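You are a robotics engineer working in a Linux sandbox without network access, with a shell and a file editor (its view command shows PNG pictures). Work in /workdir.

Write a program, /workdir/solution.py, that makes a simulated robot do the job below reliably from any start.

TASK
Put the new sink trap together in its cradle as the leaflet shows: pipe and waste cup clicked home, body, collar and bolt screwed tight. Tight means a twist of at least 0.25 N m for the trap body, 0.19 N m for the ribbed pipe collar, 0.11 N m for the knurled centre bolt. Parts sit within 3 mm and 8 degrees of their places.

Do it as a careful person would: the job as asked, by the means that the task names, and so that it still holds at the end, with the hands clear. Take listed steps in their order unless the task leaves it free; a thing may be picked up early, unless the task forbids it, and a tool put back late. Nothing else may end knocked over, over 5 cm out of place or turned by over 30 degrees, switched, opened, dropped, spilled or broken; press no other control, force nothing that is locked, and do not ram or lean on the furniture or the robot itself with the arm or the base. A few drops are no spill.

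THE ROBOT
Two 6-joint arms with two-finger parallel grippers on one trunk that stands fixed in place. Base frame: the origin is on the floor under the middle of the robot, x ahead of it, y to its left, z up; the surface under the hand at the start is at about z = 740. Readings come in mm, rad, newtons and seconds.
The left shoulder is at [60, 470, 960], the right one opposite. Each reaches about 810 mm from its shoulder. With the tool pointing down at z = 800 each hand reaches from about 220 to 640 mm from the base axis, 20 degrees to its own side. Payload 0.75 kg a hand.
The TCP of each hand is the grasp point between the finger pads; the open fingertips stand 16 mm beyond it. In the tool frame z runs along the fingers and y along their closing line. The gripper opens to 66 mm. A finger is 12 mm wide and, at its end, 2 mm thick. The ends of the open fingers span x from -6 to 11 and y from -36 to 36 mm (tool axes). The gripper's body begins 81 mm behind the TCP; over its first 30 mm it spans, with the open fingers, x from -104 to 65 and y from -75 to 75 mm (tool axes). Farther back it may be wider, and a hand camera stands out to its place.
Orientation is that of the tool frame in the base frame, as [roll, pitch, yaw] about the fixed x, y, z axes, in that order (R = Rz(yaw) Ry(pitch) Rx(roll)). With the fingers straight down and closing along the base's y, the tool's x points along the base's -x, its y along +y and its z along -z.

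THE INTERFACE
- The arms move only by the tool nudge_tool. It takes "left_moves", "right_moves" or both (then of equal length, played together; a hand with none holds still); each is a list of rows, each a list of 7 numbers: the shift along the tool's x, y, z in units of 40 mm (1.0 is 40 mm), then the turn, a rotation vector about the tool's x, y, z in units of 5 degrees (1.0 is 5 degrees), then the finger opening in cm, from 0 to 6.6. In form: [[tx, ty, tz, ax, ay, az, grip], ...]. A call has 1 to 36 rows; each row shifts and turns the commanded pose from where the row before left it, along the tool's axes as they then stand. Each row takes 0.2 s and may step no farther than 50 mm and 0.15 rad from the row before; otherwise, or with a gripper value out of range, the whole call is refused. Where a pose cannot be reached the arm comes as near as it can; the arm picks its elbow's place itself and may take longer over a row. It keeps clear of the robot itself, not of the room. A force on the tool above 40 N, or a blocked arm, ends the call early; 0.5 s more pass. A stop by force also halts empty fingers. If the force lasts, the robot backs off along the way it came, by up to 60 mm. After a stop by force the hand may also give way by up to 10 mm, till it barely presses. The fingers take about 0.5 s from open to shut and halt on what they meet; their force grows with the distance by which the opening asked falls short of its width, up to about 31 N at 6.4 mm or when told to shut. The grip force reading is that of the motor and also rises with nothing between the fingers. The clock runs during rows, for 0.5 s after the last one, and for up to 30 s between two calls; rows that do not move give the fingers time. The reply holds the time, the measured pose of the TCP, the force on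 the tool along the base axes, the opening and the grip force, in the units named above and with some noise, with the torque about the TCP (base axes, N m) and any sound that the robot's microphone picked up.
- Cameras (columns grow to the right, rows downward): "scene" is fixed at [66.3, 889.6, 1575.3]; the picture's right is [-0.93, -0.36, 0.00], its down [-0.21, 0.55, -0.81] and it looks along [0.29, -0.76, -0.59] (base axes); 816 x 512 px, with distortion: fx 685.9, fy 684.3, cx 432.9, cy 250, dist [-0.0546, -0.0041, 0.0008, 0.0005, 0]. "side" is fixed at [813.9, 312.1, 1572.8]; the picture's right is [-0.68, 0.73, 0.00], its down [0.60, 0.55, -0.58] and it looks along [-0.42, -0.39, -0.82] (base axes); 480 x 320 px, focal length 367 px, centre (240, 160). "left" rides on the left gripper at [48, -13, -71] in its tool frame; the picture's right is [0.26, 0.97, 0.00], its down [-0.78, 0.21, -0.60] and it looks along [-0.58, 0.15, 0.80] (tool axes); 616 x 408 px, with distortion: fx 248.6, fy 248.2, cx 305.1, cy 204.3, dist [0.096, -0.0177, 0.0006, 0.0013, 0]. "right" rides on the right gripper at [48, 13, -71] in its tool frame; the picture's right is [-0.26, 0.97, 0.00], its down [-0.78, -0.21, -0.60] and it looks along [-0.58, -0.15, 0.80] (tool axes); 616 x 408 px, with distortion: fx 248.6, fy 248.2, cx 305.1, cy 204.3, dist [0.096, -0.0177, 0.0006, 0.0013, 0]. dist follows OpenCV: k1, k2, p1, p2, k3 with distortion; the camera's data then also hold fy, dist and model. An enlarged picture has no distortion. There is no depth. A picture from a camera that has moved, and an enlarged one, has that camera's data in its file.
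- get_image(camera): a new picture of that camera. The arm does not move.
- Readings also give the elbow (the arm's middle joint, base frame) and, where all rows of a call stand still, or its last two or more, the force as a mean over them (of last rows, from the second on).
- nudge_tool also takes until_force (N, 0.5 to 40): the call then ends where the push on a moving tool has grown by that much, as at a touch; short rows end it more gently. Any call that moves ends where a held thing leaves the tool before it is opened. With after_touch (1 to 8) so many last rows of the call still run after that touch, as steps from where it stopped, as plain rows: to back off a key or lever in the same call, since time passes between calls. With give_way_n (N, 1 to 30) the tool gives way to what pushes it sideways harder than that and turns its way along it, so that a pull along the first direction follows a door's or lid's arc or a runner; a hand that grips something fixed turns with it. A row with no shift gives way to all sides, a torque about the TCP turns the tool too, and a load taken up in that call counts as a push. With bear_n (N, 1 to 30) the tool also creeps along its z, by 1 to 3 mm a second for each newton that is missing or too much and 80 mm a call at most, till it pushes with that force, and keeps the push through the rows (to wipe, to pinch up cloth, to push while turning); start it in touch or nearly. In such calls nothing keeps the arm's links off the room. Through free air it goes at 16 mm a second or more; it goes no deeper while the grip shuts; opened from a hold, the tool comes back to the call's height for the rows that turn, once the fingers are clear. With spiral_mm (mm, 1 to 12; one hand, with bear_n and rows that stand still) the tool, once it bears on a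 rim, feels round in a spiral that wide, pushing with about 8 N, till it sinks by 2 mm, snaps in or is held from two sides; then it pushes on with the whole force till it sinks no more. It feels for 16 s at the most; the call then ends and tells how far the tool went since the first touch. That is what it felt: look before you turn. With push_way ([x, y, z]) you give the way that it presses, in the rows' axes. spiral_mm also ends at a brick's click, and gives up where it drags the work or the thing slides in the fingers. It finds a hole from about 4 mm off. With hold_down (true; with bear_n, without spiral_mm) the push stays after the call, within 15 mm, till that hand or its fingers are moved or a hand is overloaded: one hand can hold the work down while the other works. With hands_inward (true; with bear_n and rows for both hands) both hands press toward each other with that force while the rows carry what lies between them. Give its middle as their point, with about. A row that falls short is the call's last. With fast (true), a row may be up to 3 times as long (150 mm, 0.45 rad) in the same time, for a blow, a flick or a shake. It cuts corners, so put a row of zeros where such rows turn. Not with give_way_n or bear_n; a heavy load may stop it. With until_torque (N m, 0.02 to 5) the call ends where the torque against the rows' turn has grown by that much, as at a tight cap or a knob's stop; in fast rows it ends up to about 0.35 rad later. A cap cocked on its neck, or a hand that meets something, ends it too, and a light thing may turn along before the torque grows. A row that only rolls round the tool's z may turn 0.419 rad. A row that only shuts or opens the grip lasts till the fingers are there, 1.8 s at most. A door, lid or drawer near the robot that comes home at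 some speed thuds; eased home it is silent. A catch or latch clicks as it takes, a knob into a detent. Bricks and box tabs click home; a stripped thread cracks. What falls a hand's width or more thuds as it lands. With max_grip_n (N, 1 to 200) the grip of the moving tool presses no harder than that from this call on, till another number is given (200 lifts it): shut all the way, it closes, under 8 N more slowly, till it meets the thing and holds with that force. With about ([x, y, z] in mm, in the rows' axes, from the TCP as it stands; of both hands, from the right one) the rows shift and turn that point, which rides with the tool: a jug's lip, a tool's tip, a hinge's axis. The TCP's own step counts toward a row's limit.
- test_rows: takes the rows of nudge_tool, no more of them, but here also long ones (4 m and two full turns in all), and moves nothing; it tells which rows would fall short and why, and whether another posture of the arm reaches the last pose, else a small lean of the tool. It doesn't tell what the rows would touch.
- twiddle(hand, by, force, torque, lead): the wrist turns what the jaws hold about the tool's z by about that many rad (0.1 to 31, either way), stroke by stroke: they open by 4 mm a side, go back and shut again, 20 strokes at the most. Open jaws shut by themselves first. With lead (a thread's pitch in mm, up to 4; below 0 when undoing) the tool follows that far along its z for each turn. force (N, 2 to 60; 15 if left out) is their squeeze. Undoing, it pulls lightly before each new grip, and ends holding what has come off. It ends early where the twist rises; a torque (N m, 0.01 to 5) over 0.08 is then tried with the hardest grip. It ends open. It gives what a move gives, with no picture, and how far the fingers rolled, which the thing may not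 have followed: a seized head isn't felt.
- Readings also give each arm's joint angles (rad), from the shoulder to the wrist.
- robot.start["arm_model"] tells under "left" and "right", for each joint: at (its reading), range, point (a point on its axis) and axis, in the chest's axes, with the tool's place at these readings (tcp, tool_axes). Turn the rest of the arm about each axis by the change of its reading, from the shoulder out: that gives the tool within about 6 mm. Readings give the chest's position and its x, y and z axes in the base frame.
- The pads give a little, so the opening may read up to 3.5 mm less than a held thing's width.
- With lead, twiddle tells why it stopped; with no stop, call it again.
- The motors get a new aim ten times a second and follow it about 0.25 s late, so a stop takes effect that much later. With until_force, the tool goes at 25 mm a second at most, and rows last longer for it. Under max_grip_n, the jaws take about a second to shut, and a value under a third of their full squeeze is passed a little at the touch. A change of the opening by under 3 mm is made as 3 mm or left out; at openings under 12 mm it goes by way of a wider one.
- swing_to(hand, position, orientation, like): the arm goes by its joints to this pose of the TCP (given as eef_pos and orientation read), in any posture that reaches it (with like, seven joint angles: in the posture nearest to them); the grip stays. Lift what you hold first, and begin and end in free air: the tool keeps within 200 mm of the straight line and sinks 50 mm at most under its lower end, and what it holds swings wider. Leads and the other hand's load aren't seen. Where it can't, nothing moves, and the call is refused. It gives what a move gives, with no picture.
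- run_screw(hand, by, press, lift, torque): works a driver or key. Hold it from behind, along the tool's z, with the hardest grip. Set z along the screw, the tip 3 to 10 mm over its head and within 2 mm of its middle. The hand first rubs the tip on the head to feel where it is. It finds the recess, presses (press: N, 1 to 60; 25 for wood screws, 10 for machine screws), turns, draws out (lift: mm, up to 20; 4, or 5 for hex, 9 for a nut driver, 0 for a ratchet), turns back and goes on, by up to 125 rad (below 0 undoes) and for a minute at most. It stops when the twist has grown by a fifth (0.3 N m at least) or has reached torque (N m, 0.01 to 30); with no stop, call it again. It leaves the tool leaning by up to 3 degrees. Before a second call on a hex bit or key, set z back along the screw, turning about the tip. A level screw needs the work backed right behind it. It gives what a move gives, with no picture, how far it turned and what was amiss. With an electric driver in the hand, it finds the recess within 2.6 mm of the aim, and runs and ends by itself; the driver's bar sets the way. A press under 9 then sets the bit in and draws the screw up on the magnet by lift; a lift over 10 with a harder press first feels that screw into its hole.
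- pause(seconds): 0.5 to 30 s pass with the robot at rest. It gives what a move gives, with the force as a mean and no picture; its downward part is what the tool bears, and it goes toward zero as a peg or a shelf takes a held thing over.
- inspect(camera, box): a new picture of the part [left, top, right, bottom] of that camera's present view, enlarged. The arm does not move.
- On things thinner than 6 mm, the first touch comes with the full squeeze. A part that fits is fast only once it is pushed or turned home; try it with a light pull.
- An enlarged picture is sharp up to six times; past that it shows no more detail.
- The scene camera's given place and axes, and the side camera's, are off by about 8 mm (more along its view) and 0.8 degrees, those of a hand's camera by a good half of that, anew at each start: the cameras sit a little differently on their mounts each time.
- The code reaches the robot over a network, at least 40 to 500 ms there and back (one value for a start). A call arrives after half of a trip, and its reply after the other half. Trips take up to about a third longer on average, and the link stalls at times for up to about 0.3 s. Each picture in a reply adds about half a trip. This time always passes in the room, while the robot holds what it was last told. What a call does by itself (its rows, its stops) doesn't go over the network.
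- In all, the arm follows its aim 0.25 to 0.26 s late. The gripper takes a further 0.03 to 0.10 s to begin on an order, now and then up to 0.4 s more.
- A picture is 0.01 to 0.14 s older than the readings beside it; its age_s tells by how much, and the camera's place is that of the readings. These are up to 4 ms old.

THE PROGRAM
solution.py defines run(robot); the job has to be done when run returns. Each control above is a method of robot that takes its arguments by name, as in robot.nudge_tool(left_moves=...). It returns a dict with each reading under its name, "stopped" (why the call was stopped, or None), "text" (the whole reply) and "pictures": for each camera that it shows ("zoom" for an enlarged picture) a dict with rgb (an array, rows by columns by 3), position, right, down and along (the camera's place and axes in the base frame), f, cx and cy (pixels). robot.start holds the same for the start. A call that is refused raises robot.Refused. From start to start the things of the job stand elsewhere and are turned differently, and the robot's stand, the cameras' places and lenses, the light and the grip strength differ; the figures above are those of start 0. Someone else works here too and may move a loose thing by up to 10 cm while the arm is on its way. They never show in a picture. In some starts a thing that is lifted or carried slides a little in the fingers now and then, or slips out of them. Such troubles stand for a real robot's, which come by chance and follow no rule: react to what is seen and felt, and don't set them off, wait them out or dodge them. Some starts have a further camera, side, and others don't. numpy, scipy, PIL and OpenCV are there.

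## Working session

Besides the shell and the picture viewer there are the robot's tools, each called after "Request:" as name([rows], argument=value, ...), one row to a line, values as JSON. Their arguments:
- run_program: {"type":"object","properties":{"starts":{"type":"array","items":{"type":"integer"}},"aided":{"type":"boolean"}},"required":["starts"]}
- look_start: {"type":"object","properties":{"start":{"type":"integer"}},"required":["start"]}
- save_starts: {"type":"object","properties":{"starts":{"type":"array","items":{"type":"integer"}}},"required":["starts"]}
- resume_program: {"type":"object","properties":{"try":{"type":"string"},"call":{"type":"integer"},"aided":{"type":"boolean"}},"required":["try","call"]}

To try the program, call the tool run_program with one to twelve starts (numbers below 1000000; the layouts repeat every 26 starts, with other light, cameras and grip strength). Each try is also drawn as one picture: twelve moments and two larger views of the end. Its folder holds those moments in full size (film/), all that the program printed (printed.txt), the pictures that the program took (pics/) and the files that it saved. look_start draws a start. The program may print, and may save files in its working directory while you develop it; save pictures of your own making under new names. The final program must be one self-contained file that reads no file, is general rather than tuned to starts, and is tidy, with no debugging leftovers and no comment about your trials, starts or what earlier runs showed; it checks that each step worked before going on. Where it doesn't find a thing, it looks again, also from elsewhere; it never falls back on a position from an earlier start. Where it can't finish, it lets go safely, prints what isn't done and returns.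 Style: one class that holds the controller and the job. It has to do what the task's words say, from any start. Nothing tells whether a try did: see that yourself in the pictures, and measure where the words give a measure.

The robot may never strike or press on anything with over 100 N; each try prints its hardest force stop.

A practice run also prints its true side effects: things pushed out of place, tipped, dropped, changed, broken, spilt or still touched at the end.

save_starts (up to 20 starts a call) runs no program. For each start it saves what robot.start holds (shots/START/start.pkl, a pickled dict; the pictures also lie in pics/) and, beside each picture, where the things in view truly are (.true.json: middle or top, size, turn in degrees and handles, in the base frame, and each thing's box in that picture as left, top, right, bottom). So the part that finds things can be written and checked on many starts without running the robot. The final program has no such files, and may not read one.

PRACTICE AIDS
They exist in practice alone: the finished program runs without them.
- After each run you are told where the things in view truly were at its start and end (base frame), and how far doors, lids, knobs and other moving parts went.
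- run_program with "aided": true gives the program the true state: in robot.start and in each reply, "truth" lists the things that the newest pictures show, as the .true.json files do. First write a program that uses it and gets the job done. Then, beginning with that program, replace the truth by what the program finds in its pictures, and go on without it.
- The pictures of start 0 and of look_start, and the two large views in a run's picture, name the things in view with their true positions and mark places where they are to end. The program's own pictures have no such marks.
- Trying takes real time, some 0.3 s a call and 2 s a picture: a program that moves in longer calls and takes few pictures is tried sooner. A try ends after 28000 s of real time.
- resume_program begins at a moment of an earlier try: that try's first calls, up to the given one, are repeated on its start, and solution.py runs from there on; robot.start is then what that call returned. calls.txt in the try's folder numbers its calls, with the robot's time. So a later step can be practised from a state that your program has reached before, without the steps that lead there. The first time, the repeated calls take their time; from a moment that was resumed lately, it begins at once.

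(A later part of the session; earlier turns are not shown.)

```bash
cd /workdir && cat src/i_job.py
```

```text
    # -------- handling

    def check(self, camera, name):
        """Whether a close picture shows a part about where it is believed to be."""
        return self.see(self.look(camera, self.corners(name)), name)

    def look_at_trap(self, camera, name):
        """A close picture of a part at the trap, from which the trap is placed anew."""
        points = np.r_[self.corners('trap'), self.corners(name)]
        view = self.look(camera, points[points[:, 2] > self.where(name)[2, 3] - 90], 16)
        self.loosen_board(0.3)
        self.loosen('trap', (0.3, 0.3, 0.05), 0.15)
        if not self.see(view, 'trap'):
            doubt = self.doubt.copy()
            self.loosen_board(4)
            self.loosen('trap', (0, 0, 2), 0)
            if not self.see(view, 'trap', 0.6):
                self.doubt = doubt
        return view

    def check_at_trap(self, camera, name):
        return self.see(self.look_at_trap(camera, name), name)

    def close_on(self, hand, name):
        """Grip a part, gently at first if the other hand holds the work, and make sure that it is between the fingers."""
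        width = PARTS[name].width
        if self.arms[OTHER[hand]].opening == 0:
            self.set_fingers(hand, 0, 5)
        self.set_fingers(hand, 0)
        if name == 'washer':
            self.set_fingers(hand, 0, SOFT_GRIP)
        if not max(width - 4, 1) < self.arms[hand].gap < width + (2 if name in BY_THE_WALL else 4):
            raise Setback(f'the fingers did not close on the {name}')

    def release(self, hand):
        """Note that a hand no longer holds its part."""
        arm = self.arms[hand]
        name, at = arm.held, self.where(arm.held)
        arm.held, self.solids[name] = None, SHAPES[name]
        self.assume(name, at, freedom(1.5, 3, 2 * (name == 'body')))

    def open_from(self, hand, name):
        """Ease off and let go of a part."""
        arm = self.arms[hand]
        if arm.held:
            self.release(hand)
        self.bear(hand, self.tool(hand)[None], 0)
        self.set_fingers(hand, 13 if name in BY_THE_WALL else self.opening(name))
        arm.aim = arm.q + slack(arm.q, arm.sides)

    def withdraw(self, hand):
        self.glide(hand, self.stand_off(self.tool(hand)), relax=True)

    def take(self, hand, name, grip):
        """Pick a part up with a grip, unless a close look shows that it lies otherwise than was planned for."""
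        arm = self.arms[hand]
        arm.opening = self.opening(name)
        self.travel(hand, self.stand_off(self.frames[name] @ grip), rest=2)
        self.loosen(name, (2, 2, 0.5), 1 if lean(self.frames[name]) < 2 * DEG else 5, 3 * (name == 'body'))
        for share in (0.35, 0):
            if not self.check(hand, name):
                raise Setback(f'the {name} is not where it was')
            if not np.isfinite(self.handling_costs(hand, name, self.frames[name], grip[None], self.obstacles([name]))[0]):
                return
            self.glide(hand, self.stand_off(self.frames[name] @ grip, share), 8, rest=2)
        if not self.settle(hand, self.frames[name] @ grip):
            raise Setback(f'the fingers did not get round the {name}')
        self.close_on(hand, name)
        self.assume(name, inverse(self.tool(hand)) @ self.frames[name], freedom(1.5, 4, 3 * (name == 'body')))
        arm.held = name
        if name == 'washer':
            self.solids[name] = placed(SHAPES[name], inverse(self.frames[name]) @ SQUASHED @ self.frames[name])
        self.glide(hand, shifted(self.tool(hand), 30 * Z))
        if not self.check(hand, name):
            raise Setback(f'the {name} did not come up')

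    def placing(self, hand, name, at=None):
        """The turn about its own axis with which the held part is best brought to a pose or onto the trap, and what
        speaks against it."""
        part, rise = PARTS[name], 30
        if at is None:
            at, rise = self.on_axis(name, part.drop + 1.5), part.entry - part.drop + 20
        spins = spun(Z, np.r_[0, 3, -3] * DEG if name == 'body' else AZIMUTHS)
        costs = self.handling_costs(hand, name, at, spins @ inverse(self.frames[name]), self.obstacles(), rise, leniency=3)
        best = 0 if name == 'body' and np.isfinite(costs[0]) else costs.argmin()
        return Record(spin=spins[best], cost=costs[best])

    def put_down(self, hand, name, planned=None):
        """Set the held part down on the board, in the pose planned for it or in the one that suits best."""
        at = planned
        if at is None or not np.isfinite(self.placing(hand, name, at).cost):
            at = min(self.stops(name), key=lambda stop: self.placing(hand, name, stop).cost, default=None)
        if at is None or not np.isfinite(self.placing(hand, name, at).cost):
            raise Setback(f'there is no place for the {name}')
        at = at @ self.placing(hand, name, at).spin
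        self.travel(hand, shifted(at, 25 * Z) @ inverse(self.frames[name]), rest=2)
        self.loosen(name, 0.5, 2, 1 * (name == 'body'))
        self.see(self.look(hand), 'board')
        if not self.check(hand, name):
            raise Setback(f'the {name} has left the hand')
        self.glide(hand, shifted(at, 7 * Z) @ inverse(self.frames[name]), 5)
        foot = self.where(name)[:3, 3] - (self.corners(name)[:, 2].min() - BOARD_Z + 1) * Z
        self.lower(hand, self.frames[name][:3, 3], foot, 20)
        self.open_from(hand, name)
        self.withdraw(hand)
        if not self.check(hand, name):
            raise Setback(f'the {name} did not stay where it was put')

    def fetch(self, name, aside=False):
        """Get a part into a hand so that it can be fitted, or only set it aside."""
        stop = None
        for _ in range(10):
            hand = self.holder(name)
            if hand and not aside and stop is None and np.isfinite(self.placing(hand, name).cost):
                return
            if hand:
                self.put_down(hand, name, stop)
                if aside:
                    return
            if name not in self.frames:
                raise Setback(f'the {name} is not to be found')
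            plan = self.plan(name, aside)
            if plan.cost > HARD and not aside and self.unblock(name, plan.cost):
                continue
            if not np.isfinite(plan.cost):
                raise Setback(f'there is no way to take the {name}')
            stop = plan.stop
            self.failed_grips.append((name, plan.hand, plan.grip[:3, 2]))
            self.take(plan.hand, name, plan.grip)
            self.failed_grips.pop()
        raise Setback(f'the {name} could not be taken')

    def set_aside(self, name):
        self.persist(lambda: self.fetch(name, aside=True), name)

    def unblock(self, name, cost):
        """Set aside a neighbour that makes a part hard to handle, if there is one."""
        places = np.array([self.where(thing)[:2, 3] for thing in (name, 'trap')])
        for other in self.things(but=[name, 'trap']):
            if norm(self.where(other)[:2, 3] - places).min() < 130 and \
                    self.plan(name, ignored=[other]).cost < cost - 2 * DETOUR and self.plan(other, aside=True).cost < cost:
                self.set_aside(other)
                return True
        return False

    def clear_the_way(self):
        """While the trap is still low, set aside what the spout would hit and what would be hard to get at later."""
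        for name in list(PARTS)[2:]:
            if name in self.frames:
                corners = carry(inverse(self.frames['trap']), self.corners(name))
                hit = ((norm(corners[:, :2]) < 74) & (corners[:, 2] > 55)).any()
                cost = np.inf if hit else self.plan(name, ignored=parts_before(name), ahead=True).cost
                if cost > HARD and self.plan(name, aside=True).cost < cost - DETOUR:
                    self.set_aside(name)

    # -------- fitting

    def offset(self, name):
        """How high a part's foot is on the trap's axis, how far beside it, and how much the part leans."""
        local = inverse(self.frames['trap']) @ self.where(name)
        return local[2, 3], norm(local[:2, 3]), lean(local)

    def engaged(self, name):
        """Whether a part is so far on its way that it only needs pushing or turning."""
        (height, beside, tilt), part = self.offset(name), PARTS[name]
        if name in ('seal', 'washer') and height + SHAPES[name][0].radius * np.sin(tilt) > part.entry:
            return False
        return beside < 6 and tilt < 25 * DEG and part.seat - 4 < height < part.entry + 12

    def seated(self, name):
        height, beside, tilt = self.offset(name)
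        return abs(height - PARTS[name].seat) < 1.3 and beside < 2.5 and tilt < 2.5 * DEG

    def approach(self, hand, name, tools):
        """Bring a hand to the first of the poses it will work in at the trap, and the other to watch from the side."""
        self.travel(hand, tools[0], rest=2, relax=True)
        busy = [solid for q in self.posture(hand, np.array(tools)) for solid in self.arm_solids(hand, q, OPEN)]
        self.face(OTHER[hand], self.on_axis(name, PARTS[name].drop)[:3, 3], 260, 17 * DEG, busy, make_way=False)

    def hold_cup(self, hand, hold):
        """Grip the cup from the side."""
        def tool():
            return self.on_axis(None, STEADYING) @ hold

        self.arms[hand].opening = OPEN
        self.travel(hand, self.backed(tool(), 55), rest=2)
        for back in (25, 0):
            self.look_at_trap(hand, 'trap')
            self.glide(hand, self.backed(tool(), back), 8, rest=2)
        self.settle(hand, tool())
        self.close_on(hand, 'cup')
        self.follow(hand, self.arms[hand].q[None], rest=0, relax=True)

    def check_beside(self, hand, name):
        """Check a part at the trap with the other hand's camera, else with the hand's own."""
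        return any(self.check_at_trap(camera, name) for camera in (OTHER[hand], hand))

    def insert(self, hand, name):
        """Line the held part up over the trap, lower it in and let go."""
        part, watcher = PARTS[name], OTHER[hand]
        spin = self.placing(hand, name).spin

        def tool_at(height):
            return self.on_axis(name, height) @ spin @ inverse(self.frames[name])

        def lower_to(height, gate):
            return self.lower(hand, self.frames[name][:3, 3], self.on_axis(name, height)[:3, 3], gate)

        self.approach(hand, name, [tool_at(part.entry + 24), tool_at(part.drop), self.stand_off(tool_at(part.entry))])
        for attempt in range(4):
            self.loosen(name, 1, 3, 2 * (name == 'body'))
            if not any([self.check_at_trap(camera, name) for camera in (hand, watcher)]):
                raise Setback(f'the {name} has left the hand')
            self.glide(hand, tool_at(part.entry + (4 if attempt else 8)), 5, rest=2)
            self.loosen(name, 0.2, 0.3)
            self.check_beside(hand, name)
            if name in BY_THE_WALL:
                # The fingertips have to stay above the rim, or they would push it over as they open.
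                tips = carry(inverse(self.frames[name]), [(-2, 0, 16), (8, 0, 16)])[:, 2].min()
                if lower_to(part.entry + 1.2 - tips, 0) < 1.3 + 0.5 * attempt:
                    break
            else:
                height = max(part.drop, part.entry - 6)
                lower_to(height, part.entry - height)
                self.loosen(name, 0.7, 2)
                if self.check_beside(hand, name) and self.offset(name)[0] < part.entry - 1.5 and self.offset(name)[1] < 3:
                    lower_to(part.drop, COLLAR_LIP - part.drop if name == 'collar' else 99)
                    break
            self.glide(hand, shifted(self.tool(hand), 3 * Z), 5, rest=2)
        else:
            raise Setback(f'the {name} does not go in')
        self.open_from(hand, name)
        self.withdraw(hand)
        self.confirm(hand, name, part.rest)

    def confirm(self, hand, name, expected):
        if not (self.find_on_trap(name, (OTHER[hand], hand), expected) and self.engaged(name)):
            raise Setback(f'the {name} is not on its way to its seat')

    def find_on_trap(self, name, cameras, expected, least=0.45):
        """Whether a part is to be seen on the trap, at the height expected or at any other, or askew."""
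        part, spin = PARTS[name], 3 * (name == 'body')
        yaw = spun(Z, heading(self.where(name)[:3, 0]) - heading(self.on_axis(name, 0)[:3, 0]))
        self.assume(name, self.on_axis(name, expected) @ yaw, freedom((0.7, 0.7, 1), 1, spin))
        views = [self.look_at_trap(camera, name) for camera in cameras]

        def guesses():
            loose = freedom((1, 1, 3.5), 6, 2 * spin)
            yield self.on_axis(name, expected) @ yaw, 0.4 * loose, 0.01
            for height in np.arange(part.seat, part.entry + 4, 7):
                yield self.on_axis(name, height) @ yaw, loose, 0.03
            askew = [self.on_axis(None, height) @ attitudes(SHAPES[name][0], 12, 58)
                     for height in np.arange(part.entry, part.seat - 14, -3.5)[:9]]
            for _, at, _ in sorted(scan(SHAPES[name][:1], views, np.concatenate(askew), 20), key=lambda find: -find[0])[:6]:
                yield at, freedom(2, 6), 0.05

        self.best_guess(name, views, guesses(), part.clear - 0.03)
        return any([self.see(view, name, least) for view in views])

    def tamp(self, name, wider):
        """Push a part that hangs askew down to its seat with both fingertips, opened wider than usual by so much.
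        The gasket can only catch on the cup's flat rim, and is pinched into line with the cup instead."""
        part, top, up = PARTS[name], SHAPES[name][0].corners[:, 1].max(), self.where(name)[:3, 2]
        pinch, gap = name == 'gasket', min(TAMPING[name] + wider, OPEN)
        tips = np.array([3, 0, 10] if pinch else [8, 0, 16])
        poses = spun(Z, AZIMUTHS) @ tool_axes(0, np.arange(10, 56, 5)[:, None] * DEG) @ pose(-tips)

        def ends():
            return self.on_axis(None, self.offset(name)[0] + top + 15), self.on_axis(None, part.seat + (0 if pinch else top + 1))

        high, low = ends()
        costs = np.array([sum(self.awkwardness(hand, at @ poses, min(gap + 6, OPEN), self.obstacles([name]), -2)
                              for at in (high, low)) for hand in HANDS])
        costs += 12 * ((low @ poses)[..., :3, 1] @ unit(np.cross(Z, up))) ** 2
        if not np.isfinite(costs.min()):
            raise Setback(f'there is no room to work on the {name}')
        side, *index = np.unravel_index(costs.argmin(), costs.shape)
        hand, tool = HANDS[side], poses[tuple(index)]
        self.arms[hand].opening = gap
        self.approach(hand, name, [shifted(high @ tool, 15 * Z), low @ tool, self.stand_off(high @ tool)])
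        self.check_at_trap(hand, name)
        high, low = ends()
        self.glide(hand, high @ tool, 5, rest=2)
        self.lower(hand, tips, low[:3, 3], high[2, 3] - low[2, 3] - 8)
        if pinch:
            self.set_fingers(hand, 0, 8)
            self.set_fingers(hand, OPEN)
        self.glide(hand, high @ tool, 5)
        self.withdraw(hand)
        self.confirm(hand, name, part.seat)

    def press(self, hand, name):
        """Push a gripped part down, a little harder each time, till all has clicked home that should have."""
        goal, force = shifted(self.tool(hand), -1.5 * Z), 2
        while self.clicks < clicks_due(name) and force < 26:
            force += 2
            self.bear(hand, np.array([goal, goal]), force)
        if force > 2:
            self.bear(hand, np.array([goal, goal]), np.array([force / 2, 1]))
        return self.clicks >= clicks_due(name)

    def stroke(self, hand, name, angle, idle, enough, careful):
        """Turn a gripped part clockwise by an angle; whether two readings in a row showed enough twist on the way.
        Idle collects the torques of turning freely."""
        part, start, at = PARTS[name], self.tool(hand), self.on_axis(name, self.offset(name)[0])
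        done, twists = 0.0, [0.0, 0.0]
        self.bear(hand, start[None], 4)
        while (done < angle - 1e-6 or twists[-1] > enough) and min(twists[-2:]) <= enough:
            step = (1 if twists[-1] > enough else 3 if twists[-1] > 0.08 else 7.5) * DEG if careful else angle - done
            angles = -np.linspace(done, done + step, int(step / (6 * DEG)) + 2)[1:]
            path = [shifted(turned(start, a * at[:3, 2], at[:3, 3]), part.pitch * a / (2 * np.pi) * Z) for a in angles]
            if not self.bear(hand, np.array(path), 4):
                raise Setback(f'the hand was held up while turning the {name}')
            done += step
            torque = self.reply[hand + '_ft_torque'][2]
            twists.append(torque - np.median(idle))
            if twists[-1] < 0.06:
                idle.append(torque)
        change = turn_vector(self.tool(hand) @ inverse(start))[2]
        self.frames[name] = self.frames[name] @ pose(part.pitch * change / (2 * np.pi) * Z, turn(change * Z))
        self.loosen(name, 0.15, 0.2, 2 * (name == 'body'))
        return min(twists[-2:]) > enough

    def screw(self, hand, name, grips, twist):
        """Screw a part down, stroke by stroke; whether it came to a twist. It stops if a click comes undone, and
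        gives a part that hangs above its thread only one stroke, to shake it down."""
        part, idle, angle, clicks = PARTS[name], [IDLE_TORQUE] * 2, (len(grips) - 1) * AZIMUTHS[1], self.clicks
        for count in range(int(1.6 * (self.offset(name)[0] - part.seat) / part.pitch * 2 * np.pi / angle) + 8):
            left = self.offset(name)[0] - part.seat - part.pitch * angle / (2 * np.pi)
            tight = self.stroke(hand, name, angle, idle, twist + SURPLUS, careful=left < 0.4 + 0.27 * part.pitch)
            if tight or self.clicks < clicks or self.offset(name)[0] > part.rest + 4:
                return tight
            self.open_from(hand, name)
            tools = self.on_axis(None, self.offset(name)[0]) @ grips[::-1]
            self.follow(hand, self.posture(hand, tools), rest=2)
            if count % 3 == 1:
                self.loosen(name, (0.2, 0.2, 0.6), 0.3)
                if not self.check_beside(hand, name):
                    raise Setback(f'the {name} is not on its thread')
            if self.arms[OTHER[hand]].opening == 0:
                self.settle(hand, self.on_axis(None, self.offset(name)[0]) @ grips[0], 0.8)
            self.close_on(hand, name)
        return False

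    def fasten(self, name, twist, steady=False):
        """Take a part that rests on the trap, and click it home or screw it down to a twist, if need be with the cup
        held steady."""
        plans = [self.sweep(hand, name, hold) for hand in HANDS for hold in (self.cup_holds(OTHER[hand]) if steady else [None])]
        plan = min(plans, key=lambda plan: plan.cost, default=Record(cost=np.inf))
        if not np.isfinite(plan.cost):
            raise Setback(f'there is no room to work on the {name}')
        hand, other, grips, at = plan.hand, OTHER[plan.hand], plan.grips, self.on_axis(None, self.offset(name)[0])
        self.arms[hand].opening = self.opening(name)
        if steady:
            self.hold_cup(other, plan.hold.pose)
            self.travel(hand, self.stand_off(at @ grips[0]), make_way=False, rest=2)
        else:
            self.approach(hand, name, np.r_[self.stand_off(at @ grips[[0, -1]]), at @ grips[::3]])
        self.check_at_trap(hand, name)
        tool = self.on_axis(None, self.offset(name)[0]) @ grips[0]
        self.glide(hand, tool, 8, rest=2)
        self.settle(hand, tool, 0.8 if steady else 1.2)
        self.close_on(hand, name)
        tight = name in CLICKED or self.screw(hand, name, grips, twist)
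        if steady:
            self.set_fingers(other, OPEN)
        home = name in ('body', 'collar') or self.press(hand, name)
        self.open_from(hand, name)
        self.withdraw(hand)
        if steady:
            self.glide(other, self.backed(self.tool(other), 55), relax=True)
        self.confirm(hand, name, PARTS[name].seat)
        if not (tight and home):
            raise Setback(f'the {name} did not become fast')

    def join(self, name):
        """Make a part that sits in its place a piece of the trap."""
        if not self.seated(name):
            raise Setback(f'the {name} is not in its place')
        yaw = heading((inverse(self.frames['trap']) @ self.frames.pop(name))[:3, 0])
        self.solids['trap'] = self.solids['trap'] + placed(SHAPES[name], pose(PARTS[name].seat * Z, turn(yaw * Z)))
        self.done.append(name)
        self.clicks = min(self.clicks, clicks_due(name))

    def install(self, name):
        """Do whatever is still to be done about a part."""
        if name not in self.frames or self.holder(name) or not self.engaged(name):
            self.fetch(name)
            self.insert(self.holder(name), name)
        if name in TAMPING:
            for wider in (0, 1.5, -1):
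                if not self.seated(name):
                    self.tamp(name, wider)
        else:
            if name == 'bolt':
                self.fasten(name, SNUG)
            self.fasten(name, PARTS[name].twist, steady=name == 'bolt')
        self.join(name)

    # -------- setbacks, and the job as a whole

    def back_off(self, hand):
        """Let go of what a hand doesn't carry, and draw it back from whatever it is close to."""
        arm = self.arms[hand]
        if arm.held and arm.gap < max(PARTS[arm.held].width - 8, 1):
            self.release(hand)
        if not arm.held and arm.opening == 0:
            self.bear(hand, self.tool(hand)[None], 0)
            self.set_fingers(hand, arm.gap + 12)
        if self.room(hand, arm.q[None]).min() < 15:
            tool = self.tool(hand)
            self.glide(hand, shifted(tool, 35 * Z) if arm.held else self.stand_off(tool), relax=True)

    def regain(self, hand, name):
        """Place a part anew that may have slid or pivoted in the fingers. If that isn't plain to see, lay it on the board."""
        held, pads, down = self.frames[name], np.array([3, 0, PARTS[name].depth]), -self.tool(hand)[2, :3]
        loose = inverse(leverage(held, pads)) @ np.diag((3, 0.7, 3, 2 * DEG, 6 * DEG, 3 * DEG))
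        guesses = [(shifted(turned(held, angle * DEG * Y, pads), slide * down), loose, 0.001 * abs(angle))
                   for angle in (0, 14, -14, 28, -28, 42, -42) for slide in (0, 7)]
        view = self.look(hand, self.corners(name), 20)
        if self.best_guess(name, [view], guesses, PARTS[name].clear) > 0.48 and self.see(view, name):
            return
        self.assume(name, held, freedom(4, 10))
        for stop in sorted(self.stops(name), key=lambda stop: self.placing(hand, name, stop).cost)[:3]:
            if self.reach(hand, shifted(stop, 15 * Z) @ self.placing(hand, name, stop).spin @ inverse(self.frames[name])):
                self.open_from(hand, name)
                self.withdraw(hand)
                return

    def locate(self, name):
        """See where a part is after a setback: in a hand, on the trap or anywhere else. Whether it was found."""
        if self.holder(name):
            self.regain(self.holder(name), name)
        if self.holder(name):
            return True
        if name in self.frames and parts_before(name) == self.done and self.offset(name)[1] < 60:
            last = self.frames[name]
            for hand, steepness in zip(HANDS, (20, 35)):
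                self.face(hand, self.on_axis(name, PARTS[name].drop)[:3, 3], 260, steepness * DEG)
            if self.find_on_trap(name, HANDS, PARTS[name].rest, PARTS[name].clear - 0.08):
                return True
            self.frames[name] = last
        self.find(name)
        return name in self.frames

    def persist(self, step, name=None):
        """Take a step, with a part if one is named, and try again from wherever a setback leaves things."""
        for attempt in range(12 if name else 2):
            try:
                if attempt:
                    for hand in HANDS:
                        self.back_off(hand)
                    if name and not self.locate(name):
                        break
                return step()
            except (Setback, self.robot.Refused) as setback:
                print(f'Setback: {setback}.')
        raise Setback(f'the {name or "board"} could not be dealt with')

    def stand_down(self):
        """Put down what is held, and take the hands clear."""
        for hand, arm in self.arms.items():
            try:
                self.back_off(hand)
                if arm.held:
                    self.put_down(hand, arm.held)
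                self.travel(hand, PARKED[hand], relax=True)
            except (Setback, self.robot.Refused) as setback:
                print(f'The {hand} hand is not parked: {setback}.')

    def work(self):
        try:
            self.persist(self.take_stock)
            self.clear_the_way()
            for name in PARTS:
                self.persist(lambda: self.install(name), name)
        except (Setback, self.robot.Refused) as setback:
            print(f'Giving up: {setback}.')
        self.stand_down()
        missing = [name for name in PARTS if name not in self.done]
        print('Not done: ' + ', '.join(missing) + '.' if missing else 'The trap is put together.')


def run(robot):
    TrapFitter(robot).work()
```

```bash
cd /workdir && cat src/g_job.py src/d_parts.py; cat dev/t_askew.py; cat dev/res.py
```

```text
    # -------- finding things

    def face(self, hand, point, distance, steepness, solids=(), make_way=True):
        """Bring a hand's camera to where it sees a point clear of the fingers, from about so far and so steeply."""
        azimuths, steep, far = np.meshgrid(AZIMUTHS, steepness + np.arange(-20, 21, 10) * DEG, (1, 0.8, 1.25))
        axes = tool_axes(azimuths, np.pi / 2 - steep - (9 if steepness > 30 * DEG else 16) * DEG)
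        sight = np.stack([np.cos(azimuths) * np.cos(steep), np.sin(azimuths) * np.cos(steep), -np.sin(steep)], -1)
        tools = shifted(axes, point - distance * far[..., None] * sight - (axes @ self.arms[hand].mount)[..., :3, 3])
        costs = self.awkwardness(hand, tools, OPEN, self.obstacles() + list(solids), least=8) + 10 * np.log(far) ** 2 \
            + 8 * (steep - steepness) ** 2 + wrap(azimuths - heading(point - SHOULDERS[hand][:3, 3])) ** 2
        self.arms[hand].opening = OPEN
        return any(self.reach(hand, tools.reshape(-1, 4, 4)[k], make_way, relax=True)
                   for k in np.argsort(costs, None)[:40:10] if np.isfinite(costs.flat[k]))

    def find_board(self):
        """Find the board by its colour, and from it and the bowl how the cameras truly stand."""
        views, further = ([self.first_views[camera] for camera in cameras] for cameras in (self.cameras, HANDS))
        self.solids['board'] = BOARD + BOWL
        for steepness in (65, 50, 75):
            self.assume('board', teal_board(views), freedom((25, 25, 0), 0, 2))
            if any([self.see(view, 'board', 0.5) for view in views + further]):
                return
            further = self.view_of(self.frames['board'][:3, 3], 150, steepness * DEG)
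            views = [self.look(camera) for camera in self.cameras]
        raise Setback('the board is not in sight')

    def find_bowl(self, views):
        """Whether the views show the bowl in its cradle."""
        self.solids['board'] = BOARD
        self.assume('trap', self.frames['board'], freedom((1.5, 1.5, 0.1), 0.2))
        board, trap = self.slots['board'], self.slots['trap']
        self.doubt[trap] += self.doubt[board]
        self.doubt[:, trap] += self.doubt[:, board]
        if not any([self.see(view, 'trap') for view in views if in_picture(view, self.frames['trap'][:3, 3], 40)]):
            del self.frames['trap']
        return 'trap' in self.frames

    def view_of(self, place, reach, steepness=65 * DEG):
        """A picture of what lies within a reach (mm) of a place, by the nearer of the free hands that can."""
        for hand in sorted(HANDS, key=lambda hand: norm(place - SHOULDERS[hand][:3, 3])):
            if not self.arms[hand].held and self.face(hand, place, 160 + 2.2 * reach, steepness):
                return [self.look(hand, place + SQUARE * reach, 15)]
        return []

    def overview(self, steepness):
        """Pictures that show the board and the table round it, piece by piece."""
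        views = []
        for side in (1, -1):
            for x, y in ((-215, 110), (-70, 110), (75, 110), (75, 320), (-70, 320), (-215, 320)):
                for view in self.view_of(carry(self.frames['board'], (x, y * side, 20)), 110, steepness - 0.001 * x):
                    self.see(self.look(view.camera) if x == -70 else view, 'board')
                    views.append(view)
        return views

    def level_at(self, name, place):
        """The height of what a part would stand on at a place."""
        local = carry(inverse(self.frames['board']), place)[:2]
        if name in RAILS and norm(local - RAILS[name][:2]) < 12:
            return BOARD_Z + RAIL_HEIGHT
        return BOARD_Z if ((local > BOARD_LOW[:2]) & (local < BOARD_HIGH[:2])).all() else TABLE_Z

    def try_out(self, name, at, views):
        """Fit a part to the first view from a rough pose, standing level if that suits as well, and rate it in all."""
        spin = 10 * (name == 'body')
        self.assume(name, at, freedom(4, 12))
        found, loose = self.compare(views[0], name), freedom(1.5, 3, spin / 2)
        if spin and found.score > 0.25:
            self.assume(name, found.pose @ self.spout_turn(found.pose, views)[0], freedom(3, 6, spin / 2))
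            found = self.compare(views[0], name)
        if lean(found.pose) < 35 * DEG:
            middle = carry(found.pose, SHAPES[name][0].middle)
            level = self.level_at(name, middle)
            foot = ground(views[0], project(views[0], middle), level + SHAPES[name][0].middle[2])[0]
            standing = freedom((2, 2, 0.1), 0.1, spin / 2)
            self.assume(name, pose((*foot[:2], level), turn(heading(found.pose[:3, 0]) * Z)), standing)
            upright = self.compare(views[0], name)
            if upright.score > found.score - 0.05:
                found, loose = upright, standing
        self.assume(name, found.pose, loose)
        fits = [found] + [self.compare(view, name) for view in views[1:]]
        counts = np.array([fit_.seen for fit_ in fits])
        score = counts @ [fit_.score for fit_ in fits] / max(counts.sum(), 0.8)
        if abs(self.corners(name)[:, 2].min() - BOARD_Z) > 18:
            score = 0
        del self.frames[name]
        return Record(score=score, pose=found.pose, loose=loose, views=views)

    def make_out(self, name, views, spots):
        """The trial that suits the views best, of a part in any attitude at any free place near some spots."""
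        self.frames.pop(name, None)
        solid, best = SHAPES[name][0], Record(score=0.0)
        taken = [piece for other in self.things() for piece in placed(self.solids[other], self.where(other))]
        middles = [carry(piece.at, piece.middle) for piece in taken]

        def likeliest(finds, count):
            chosen = []
            for _, at, view in sorted(finds, key=lambda find: -find[0]):
                middle = carry(at, solid.middle)
                sight = np.c_[middle + np.outer((-15, 0, 15), unit(view.pose[:3, 3] - middle)), np.zeros(3)]
                if len(chosen) < count and clearance(sight, taken).min() > 9 and \
                        all(norm(middle - other) > 25 for other in middles) and \
                        all(norm(middle - other[0]) > 40 for other in chosen):
                    chosen.append((middle, at, view))
            return chosen

        def candidates(resting, tilt_ranges):
            """The likeliest places for the part in some attitudes, then the likeliest other attitudes at these places."""
            places = likeliest([find for view in views for spot in spots[in_picture(self.orient(view), spots, -150)]
                                for find in scan([solid], [view], shifted(resting, spot), 45)], 7)
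            yield from places[:3]
            for tilts, (middle, _, view) in itertools.product(tilt_ranges, places):
                poses = shifted(attitudes(solid, *tilts), np.r_[middle[:2], BOARD_Z])
                yield from likeliest(scan([solid], [view], poses, 20 + 0.3 * tilts[0]), 1)

        upright, lying = (attitudes(solid, 0, 0), [(10, 40), (65, 105), (150, 180)]), (attitudes(solid, 90, 90)[::2], [(65, 105)])
        for stage in [upright, lying] if solid.middle[2] > 15 else [upright]:
            for middle, at, view in candidates(*stage):
                further = [other for other in views if other is not view and in_picture(other, middle, 40)]
                further.sort(key=lambda other: unit(middle - other.pose[:3, 3]) @ unit(middle - view.pose[:3, 3]))
                best = max(best, self.try_out(name, at, [view] + further[:2]), key=lambda trial: trial.score)
                if best.score > PARTS[name].clear:
                    break
            if best.score > PARTS[name].clear - 0.1:
                break
        return best

    def recognise(self, name, views, spots):
        """Whether the views show a part near one of the spots; a doubtful find gets a closer look."""
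        trial = self.make_out(name, views, spots)
        if 0.4 < trial.score < PARTS[name].clear:
            middle = carry(trial.pose, SHAPES[name][0].middle)
            closer = [view for steepness in (65, 40) for view in self.view_of(middle, 55, steepness * DEG)]
            trial = self.make_out(name, closer, np.array([[*middle[:2], BOARD_Z]]))
        if trial.score < PARTS[name].clear - 0.14:
            return False
        if name in REVERSIBLE and lean(trial.pose) > 90 * DEG:
            trial.pose = trial.pose @ turned(np.eye(4), np.pi * X, SHAPES[name][0].middle)
        self.assume(name, trial.pose, trial.loose)
        for view in trial.views:
            self.see(view, name)
        return True

    def survey(self, names):
        """Search the whole table for some parts, from other angles if need be."""
        spots = np.stack(np.meshgrid(np.arange(-240, 160, 90), np.arange(-450, 451, 90), 0), -1).reshape(-1, 3)
        for steepness in (62, 48, 72):
            views = self.overview(steepness * DEG)
            if 'trap' in self.frames or self.find_bowl(views):
                names = [name for name in names if not self.recognise(name, views, carry(self.frames['board'], spots))]
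                if not names:
                    return
        if 'trap' not in self.frames:
            raise Setback('the bowl is not in its cradle')

    def take_stock(self):
        if 'trap' not in self.frames:
            self.find_board()
        self.survey([name for name in SEARCH_ORDER if name not in self.frames])

    def find(self, name):
        """Search for a part round where it was last, then everywhere."""
        if name in self.frames:
            place = np.r_[self.frames.pop(name)[:2, 3], BOARD_Z]
            spots = place + np.stack(np.meshgrid(*[(-90, 0, 90)] * 2, 0), -1).reshape(-1, 3)
            self.recognise(name, self.view_of(place, 130), spots)
        if name not in self.frames:
            self.survey([name])


# ---------------------------------------------------------------- the things, in mm, each from its foot

TABLE_Z, BOARD_Z = 740.0, 750.0


def ring(outer, inner, height, colour):
    return [lathe([(inner, 0), (outer, 0), (outer, height), (inner, height)], colour)]


def block(low, high, colour, **options):
    plan = [(low[0], low[1]), (high[0], low[1]), (high[0], high[1]), (low[0], high[1])]
    return prism([(*p, low[2]) for p in plan], [(*p, high[2]) for p in plan], colour, **options)


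def fingers(gap):
    """Both fingers at an opening, in the tool's frame."""
    def section(side, z, x0, x1, y0, y1):
        return [(x, side * (gap / 2 + y), z) for x, y in ((x0, y0), (x1, y0), (x1, y1), (x0, y1))]
    return [prism(section(side, -26, -16.2, 16.8, 4.0, 19.4), section(side, 16, -1.9, 8.05, 0.2, 2.0), BLACK,
                  skip=('bottom',)) for side in (1, -1)]


BOWL = [lathe([(0, 0), (29, 0), (29, 40, 'c'), (24.5, 40), (24.5, 45, 'x'), (24.3, 55), (23.6, 56, 'c'),
               (21.4, 56, 'c'), (21.4, 37), (26, 36), (26, 3), (0, 3)], WHITE)]
SHAPES = {
    'seal': ring(29.5, 25.4, 3.5, RED),
    'body': [lathe([(25, 0), (29.5, 0), (29.5, 16, 'c'), (28, 16), (28, 54.3), (20.4, 63), (20.4, 69, 'x'),
                    (20.2, 79), (19.8, 80, 'c'), (16.4, 80, 'c'), (16.4, 60.4), (25, 53)], WHITE),
             lathe([(17.1, 20), (17.1, 44, 'x'), (17.4, 57.4), (17, 58.6, 'c'), (14.4, 58.6, 'c'), (14.4, 20)], WHITE,
                   pose((0, 0, 37.3), turn(90 * DEG * Y)))],
    'pipe': [lathe([(13.4, 0), (14.7, 0), (16, 1.3), (16, 93.7), (14.7, 95), (13.4, 95, 'c')], STEEL)],
    'washer': ring(20, 16.5, 6.5, BLUE),
    'collar': [lathe([(21, 0), (25.5, 0), (25.5, 21), (24.9, 22.3), (23.6, 22.8), (16.4, 22.8, 'c'), (16.4, 19.7),
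                      (21, 19.7)], WHITE)],
    'cup': [lathe([(16.4, 0), (20.5, 0), (20.5, 24.6), (29, 30, 'c'), (29, 44, 'c'), (24.5, 44), (24.5, 47, 'c'),
                   (21.9, 47, 'c'), (21.9, 20), (8, 20), (8, 34, 'c'), (3.5, 34, 'c'), (3.5, 20), (0, 20), (0, 18),
                   (16.4, 18)], WHITE)],
    'gasket': ring(29.5, 25.1, 4.5, BLACK),
    'flange': [lathe([(3.9, 0), (19.6, 0), (21.2, 2, 'c'), (21.2, 12), (30, 12, 'c'), (30, 13.6, 'c'), (20.9, 14.4, 'c'),
                      (19, 2), (3.9, 2, 'c')], CHROME)],
    'bolt': [lathe([(0, 0), (2.1, 0), (2.9, 1), (2.9, 13), (9, 13), (9, 37.8), (7.8, 40, 'c'), (0, 40)], BRASS)],
    'stopper': [lathe([(9.5, 0), (14.2, 0), (14.2, 12), (27, 12), (27, 18.4, 'c'), (20, 21.6), (0, 22), (0, 12),
                       (9.5, 12)], CHROME)],
}

# The parts in the leaflet's order. Each is gripped at a height, across a width, so far along the fingers. Above the
# board, its foot meets the trap at 'entry', is let go at 'drop', comes to rest at 'rest' and ends at 'seat'.
# 'twist' is the torque (N m) that makes a thread tight, and 'clear' the rating at which a find is beyond doubt.
PARTS = {name: Record(**dict(zip('height width depth entry drop rest seat pitch twist clear'.split(), row))) for name, row in {
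    'seal': (0, 4.1, 16, 56, 56, 40, 40, 0, 0, 0.62),
    'body': (71, 40.8, 6, 56, 53, 53, 43.7, 3, 0.25, 0.62),
    'pipe': (80, 32, 4, 124, 111, 75.5, 74, 0, 0, 0.64),
    'washer': (3, 3.5, 16, 169, 167, 124, 124, 0, 0, 0.62),
    'collar': (13, 51, 8, 169, 140, 121.4, 112.4, 3, 0.19, 0.66),
    'cup': (37, 58, 7, 169, 157, 152.5, 151.2, 0, 0, 0.66),
    'gasket': (1, 4.4, 16, 198, 197.5, 195.2, 195.2, 0, 0, 0.62),
    'flange': (12.8, 60, 10, 198.2, 192, 187.7, 187.7, 0, 0, 0.7),
    'bolt': (33, 18, 9, 189.7, 183.5, 182.6, 176.7, 1, 0.11, 0.62),
    'stopper': (12.2, 54, 9, 216.7, 208, 204.7, 204.7, 0, 0, 0.74),
}.items()}
BY_THE_WALL, CLICKED, REVERSIBLE = ('seal', 'washer', 'gasket'), ('pipe', 'cup'), ('seal', 'pipe', 'washer', 'gasket')
# White parts fade before a pale table, and chrome where it mirrors what lies behind it, so they may rate this much lower.
FAINT = {'body': 0.14, 'collar': 0.1, 'cup': 0.1, 'flange': 0.13, 'stopper': 0.14}
# The opening of the fingers with which a part that hangs on the way to its seat is pushed down.
TAMPING = {'seal': 50.5, 'washer': 33.5, 'gasket': 66, 'flange': 48, 'stopper': 30}
# The cup turns along with the bolt once that is snug (N m), and is then held steady at a height above the board.
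SNUG, STEADYING = 0.02, 186.5
# The soft washer is held lightly (N), and is still somewhat narrower along the fingers' closing line.
SOFT_GRIP, SQUASHED = 1.5, np.diag((1, 0.945, 1, 1))
# The collar's lip meets the top of the pipe when its foot is this high.
COLLAR_LIP = 149.3
# The spout has to end in line with the bowl's ribs; the body's thread takes it this far round.
SPOUT, BODY_TURN = -90 * DEG, -1088 * DEG
# The wrist's own friction shows in the torque reading, and threads are turned somewhat tighter than they need to be.
IDLE_TORQUE, SURPLUS = 0.07, 0.05
SEARCH_ORDER = ('seal', 'washer', 'body', 'cup', 'pipe', 'collar', 'bolt', 'gasket', 'flange', 'stopper')
TILTS = np.r_[-130:0:10, 0:70:5, 70:140:10] * DEG
AZIMUTHS = np.arange(0, 360, 7.5) * DEG


def parts_before(name):
    return list(PARTS)[:list(PARTS).index(name)]


def clicks_due(name):
    """How many parts have clicked home once a part is in its place."""
    return len(set(CLICKED) & {name, *parts_before(name)})


# The board's frame has its origin under the cradle's middle and its long side along y.
BOARD_LOW, BOARD_HIGH = np.array([-210, -360, -10]), np.array([120, 360, 0])
BOARD = [block(BOARD_LOW, BOARD_HIGH, TEAL, skip=('side',), hides=False)]
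RAILS = {'seal': (-125, 140, 34, 14), 'washer': (10, 160, 24, 9), 'gasket': (-130, -175, 34, 14)}
RAIL_HEIGHT = 9.0
FITTINGS = ring(46, 30, 20, TEAL) + placed(ring(9, 3.5, 10, TEAL), pose((-5, -160, 0))) + [
    block((x - length, y + side * apart - 2, 0), (x + length, y + side * apart + 2, RAIL_HEIGHT), TEAL, hides=False)
    for x, y, length, apart in RAILS.values() for side in (1, -1)]
# The table, and the room behind the board that is kept free for the leaflet.
SURROUNDINGS = [block((-260, -900, -60), (600, 900, -10), WHITE, hides=False),
                prism([(140, -500, -10), (600, -500, -10), (600, 500, -10), (140, 500, -10)],
                      [(260, -500, 280), (600, -500, 280), (600, 500, 280), (260, 500, 280)], WHITE, hides=False)]
from lab import *
L=Lab.resume(None,'/workdir/runs/071_start142/at_1004_stopper.pkl'); L.pictures=False; name='stopper'; part=PARTS[name]
def view(n,cam):
    f=picture_of('071_start142',n); j=json.load(open(f[:-4]+'.json')); j['rgb']=cv2.imread(f)[...,::-1]
    return L.label(make_view(j,L.gains[cam]),cam)
V=[view(1003,'left'),view(1004,'right')]
askew=np.concatenate([L.on_axis(None,h)@attitudes(SHAPES[name][0],12,58) for h in np.arange(part.entry,part.seat-14,-3.5)[:9]])
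F=sorted(scan(SHAPES[name][:1],V,askew,20),key=lambda f:-f[0])
print([(round(float(s),2),L.rel(carry(at,(0,0,11))[None].repeat(1,0)[0]*np.eye(4)[:3,:3].diagonal()[None].T@np.array([[0,0,0,1.]])).tolist(),int(lean(at)/DEG)) for s,at,_ in F[:4]])
for k,(s,at,_) in enumerate(F[:8]):
    sc=L.best_guess(name,V,[(at,freedom(2,6),0)],1); print('%.2f'%sc,L.rel(L.where(name)),int(lean(L.where(name))/DEG),[round(L.compare(v,name).score,2) for v in V])
    if k==0:
        for i,v in enumerate(V): cv2.imwrite('/tmp/c%d.jpg'%i,draw(v,[placed(SHAPES[name],L.where(name))],L.in_the_way(v,name),spacing=7))
"""Resume helper: picks the saved state whose joint readings match robot.start."""
from lab import *
def pick(robot,pattern):
    best=None
    for f in glob.glob('/workdir/runs/'+pattern):
        d=pickle.load(open(f,'rb')); r=d['reply']
        e=sum(np.abs(np.array(r[h+'_eef_pos'])-robot.start[h+'_eef_pos']).sum() for h in HANDS)+abs(r['t']-robot.start['t'])*.01
        if best is None or e<best[0]: best=e,f
    print('resume',best); return best[1]
def logged(L,job):
    out=sys.stdout; sys.stdout=open('log.txt','w'); t=time.process_time()
    try: job(L)
    except Setback as e: L.log('SETBACK',e); print('SETBACK',e)
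    finally: sys.stdout.close(); sys.stdout=out
    lines=open('log.txt').read().split('\n')
    print(len(L.done),'done;',' '.join(l[:60] for l in lines if l.startswith(('Setback','SETBACK','Giving','The left','The right')))[:500],'cpu %d'%(time.process_time()-t))
def go(robot,pattern,job): logged(Lab.resume(robot,pick(robot,pattern)),job)
def whole(robot): logged(Lab(robot),Lab.work)
def rest(L):
    for name in PARTS:
        if name not in L.done: L.persist(lambda:L.install(name),name)
    L.stand_down()
```

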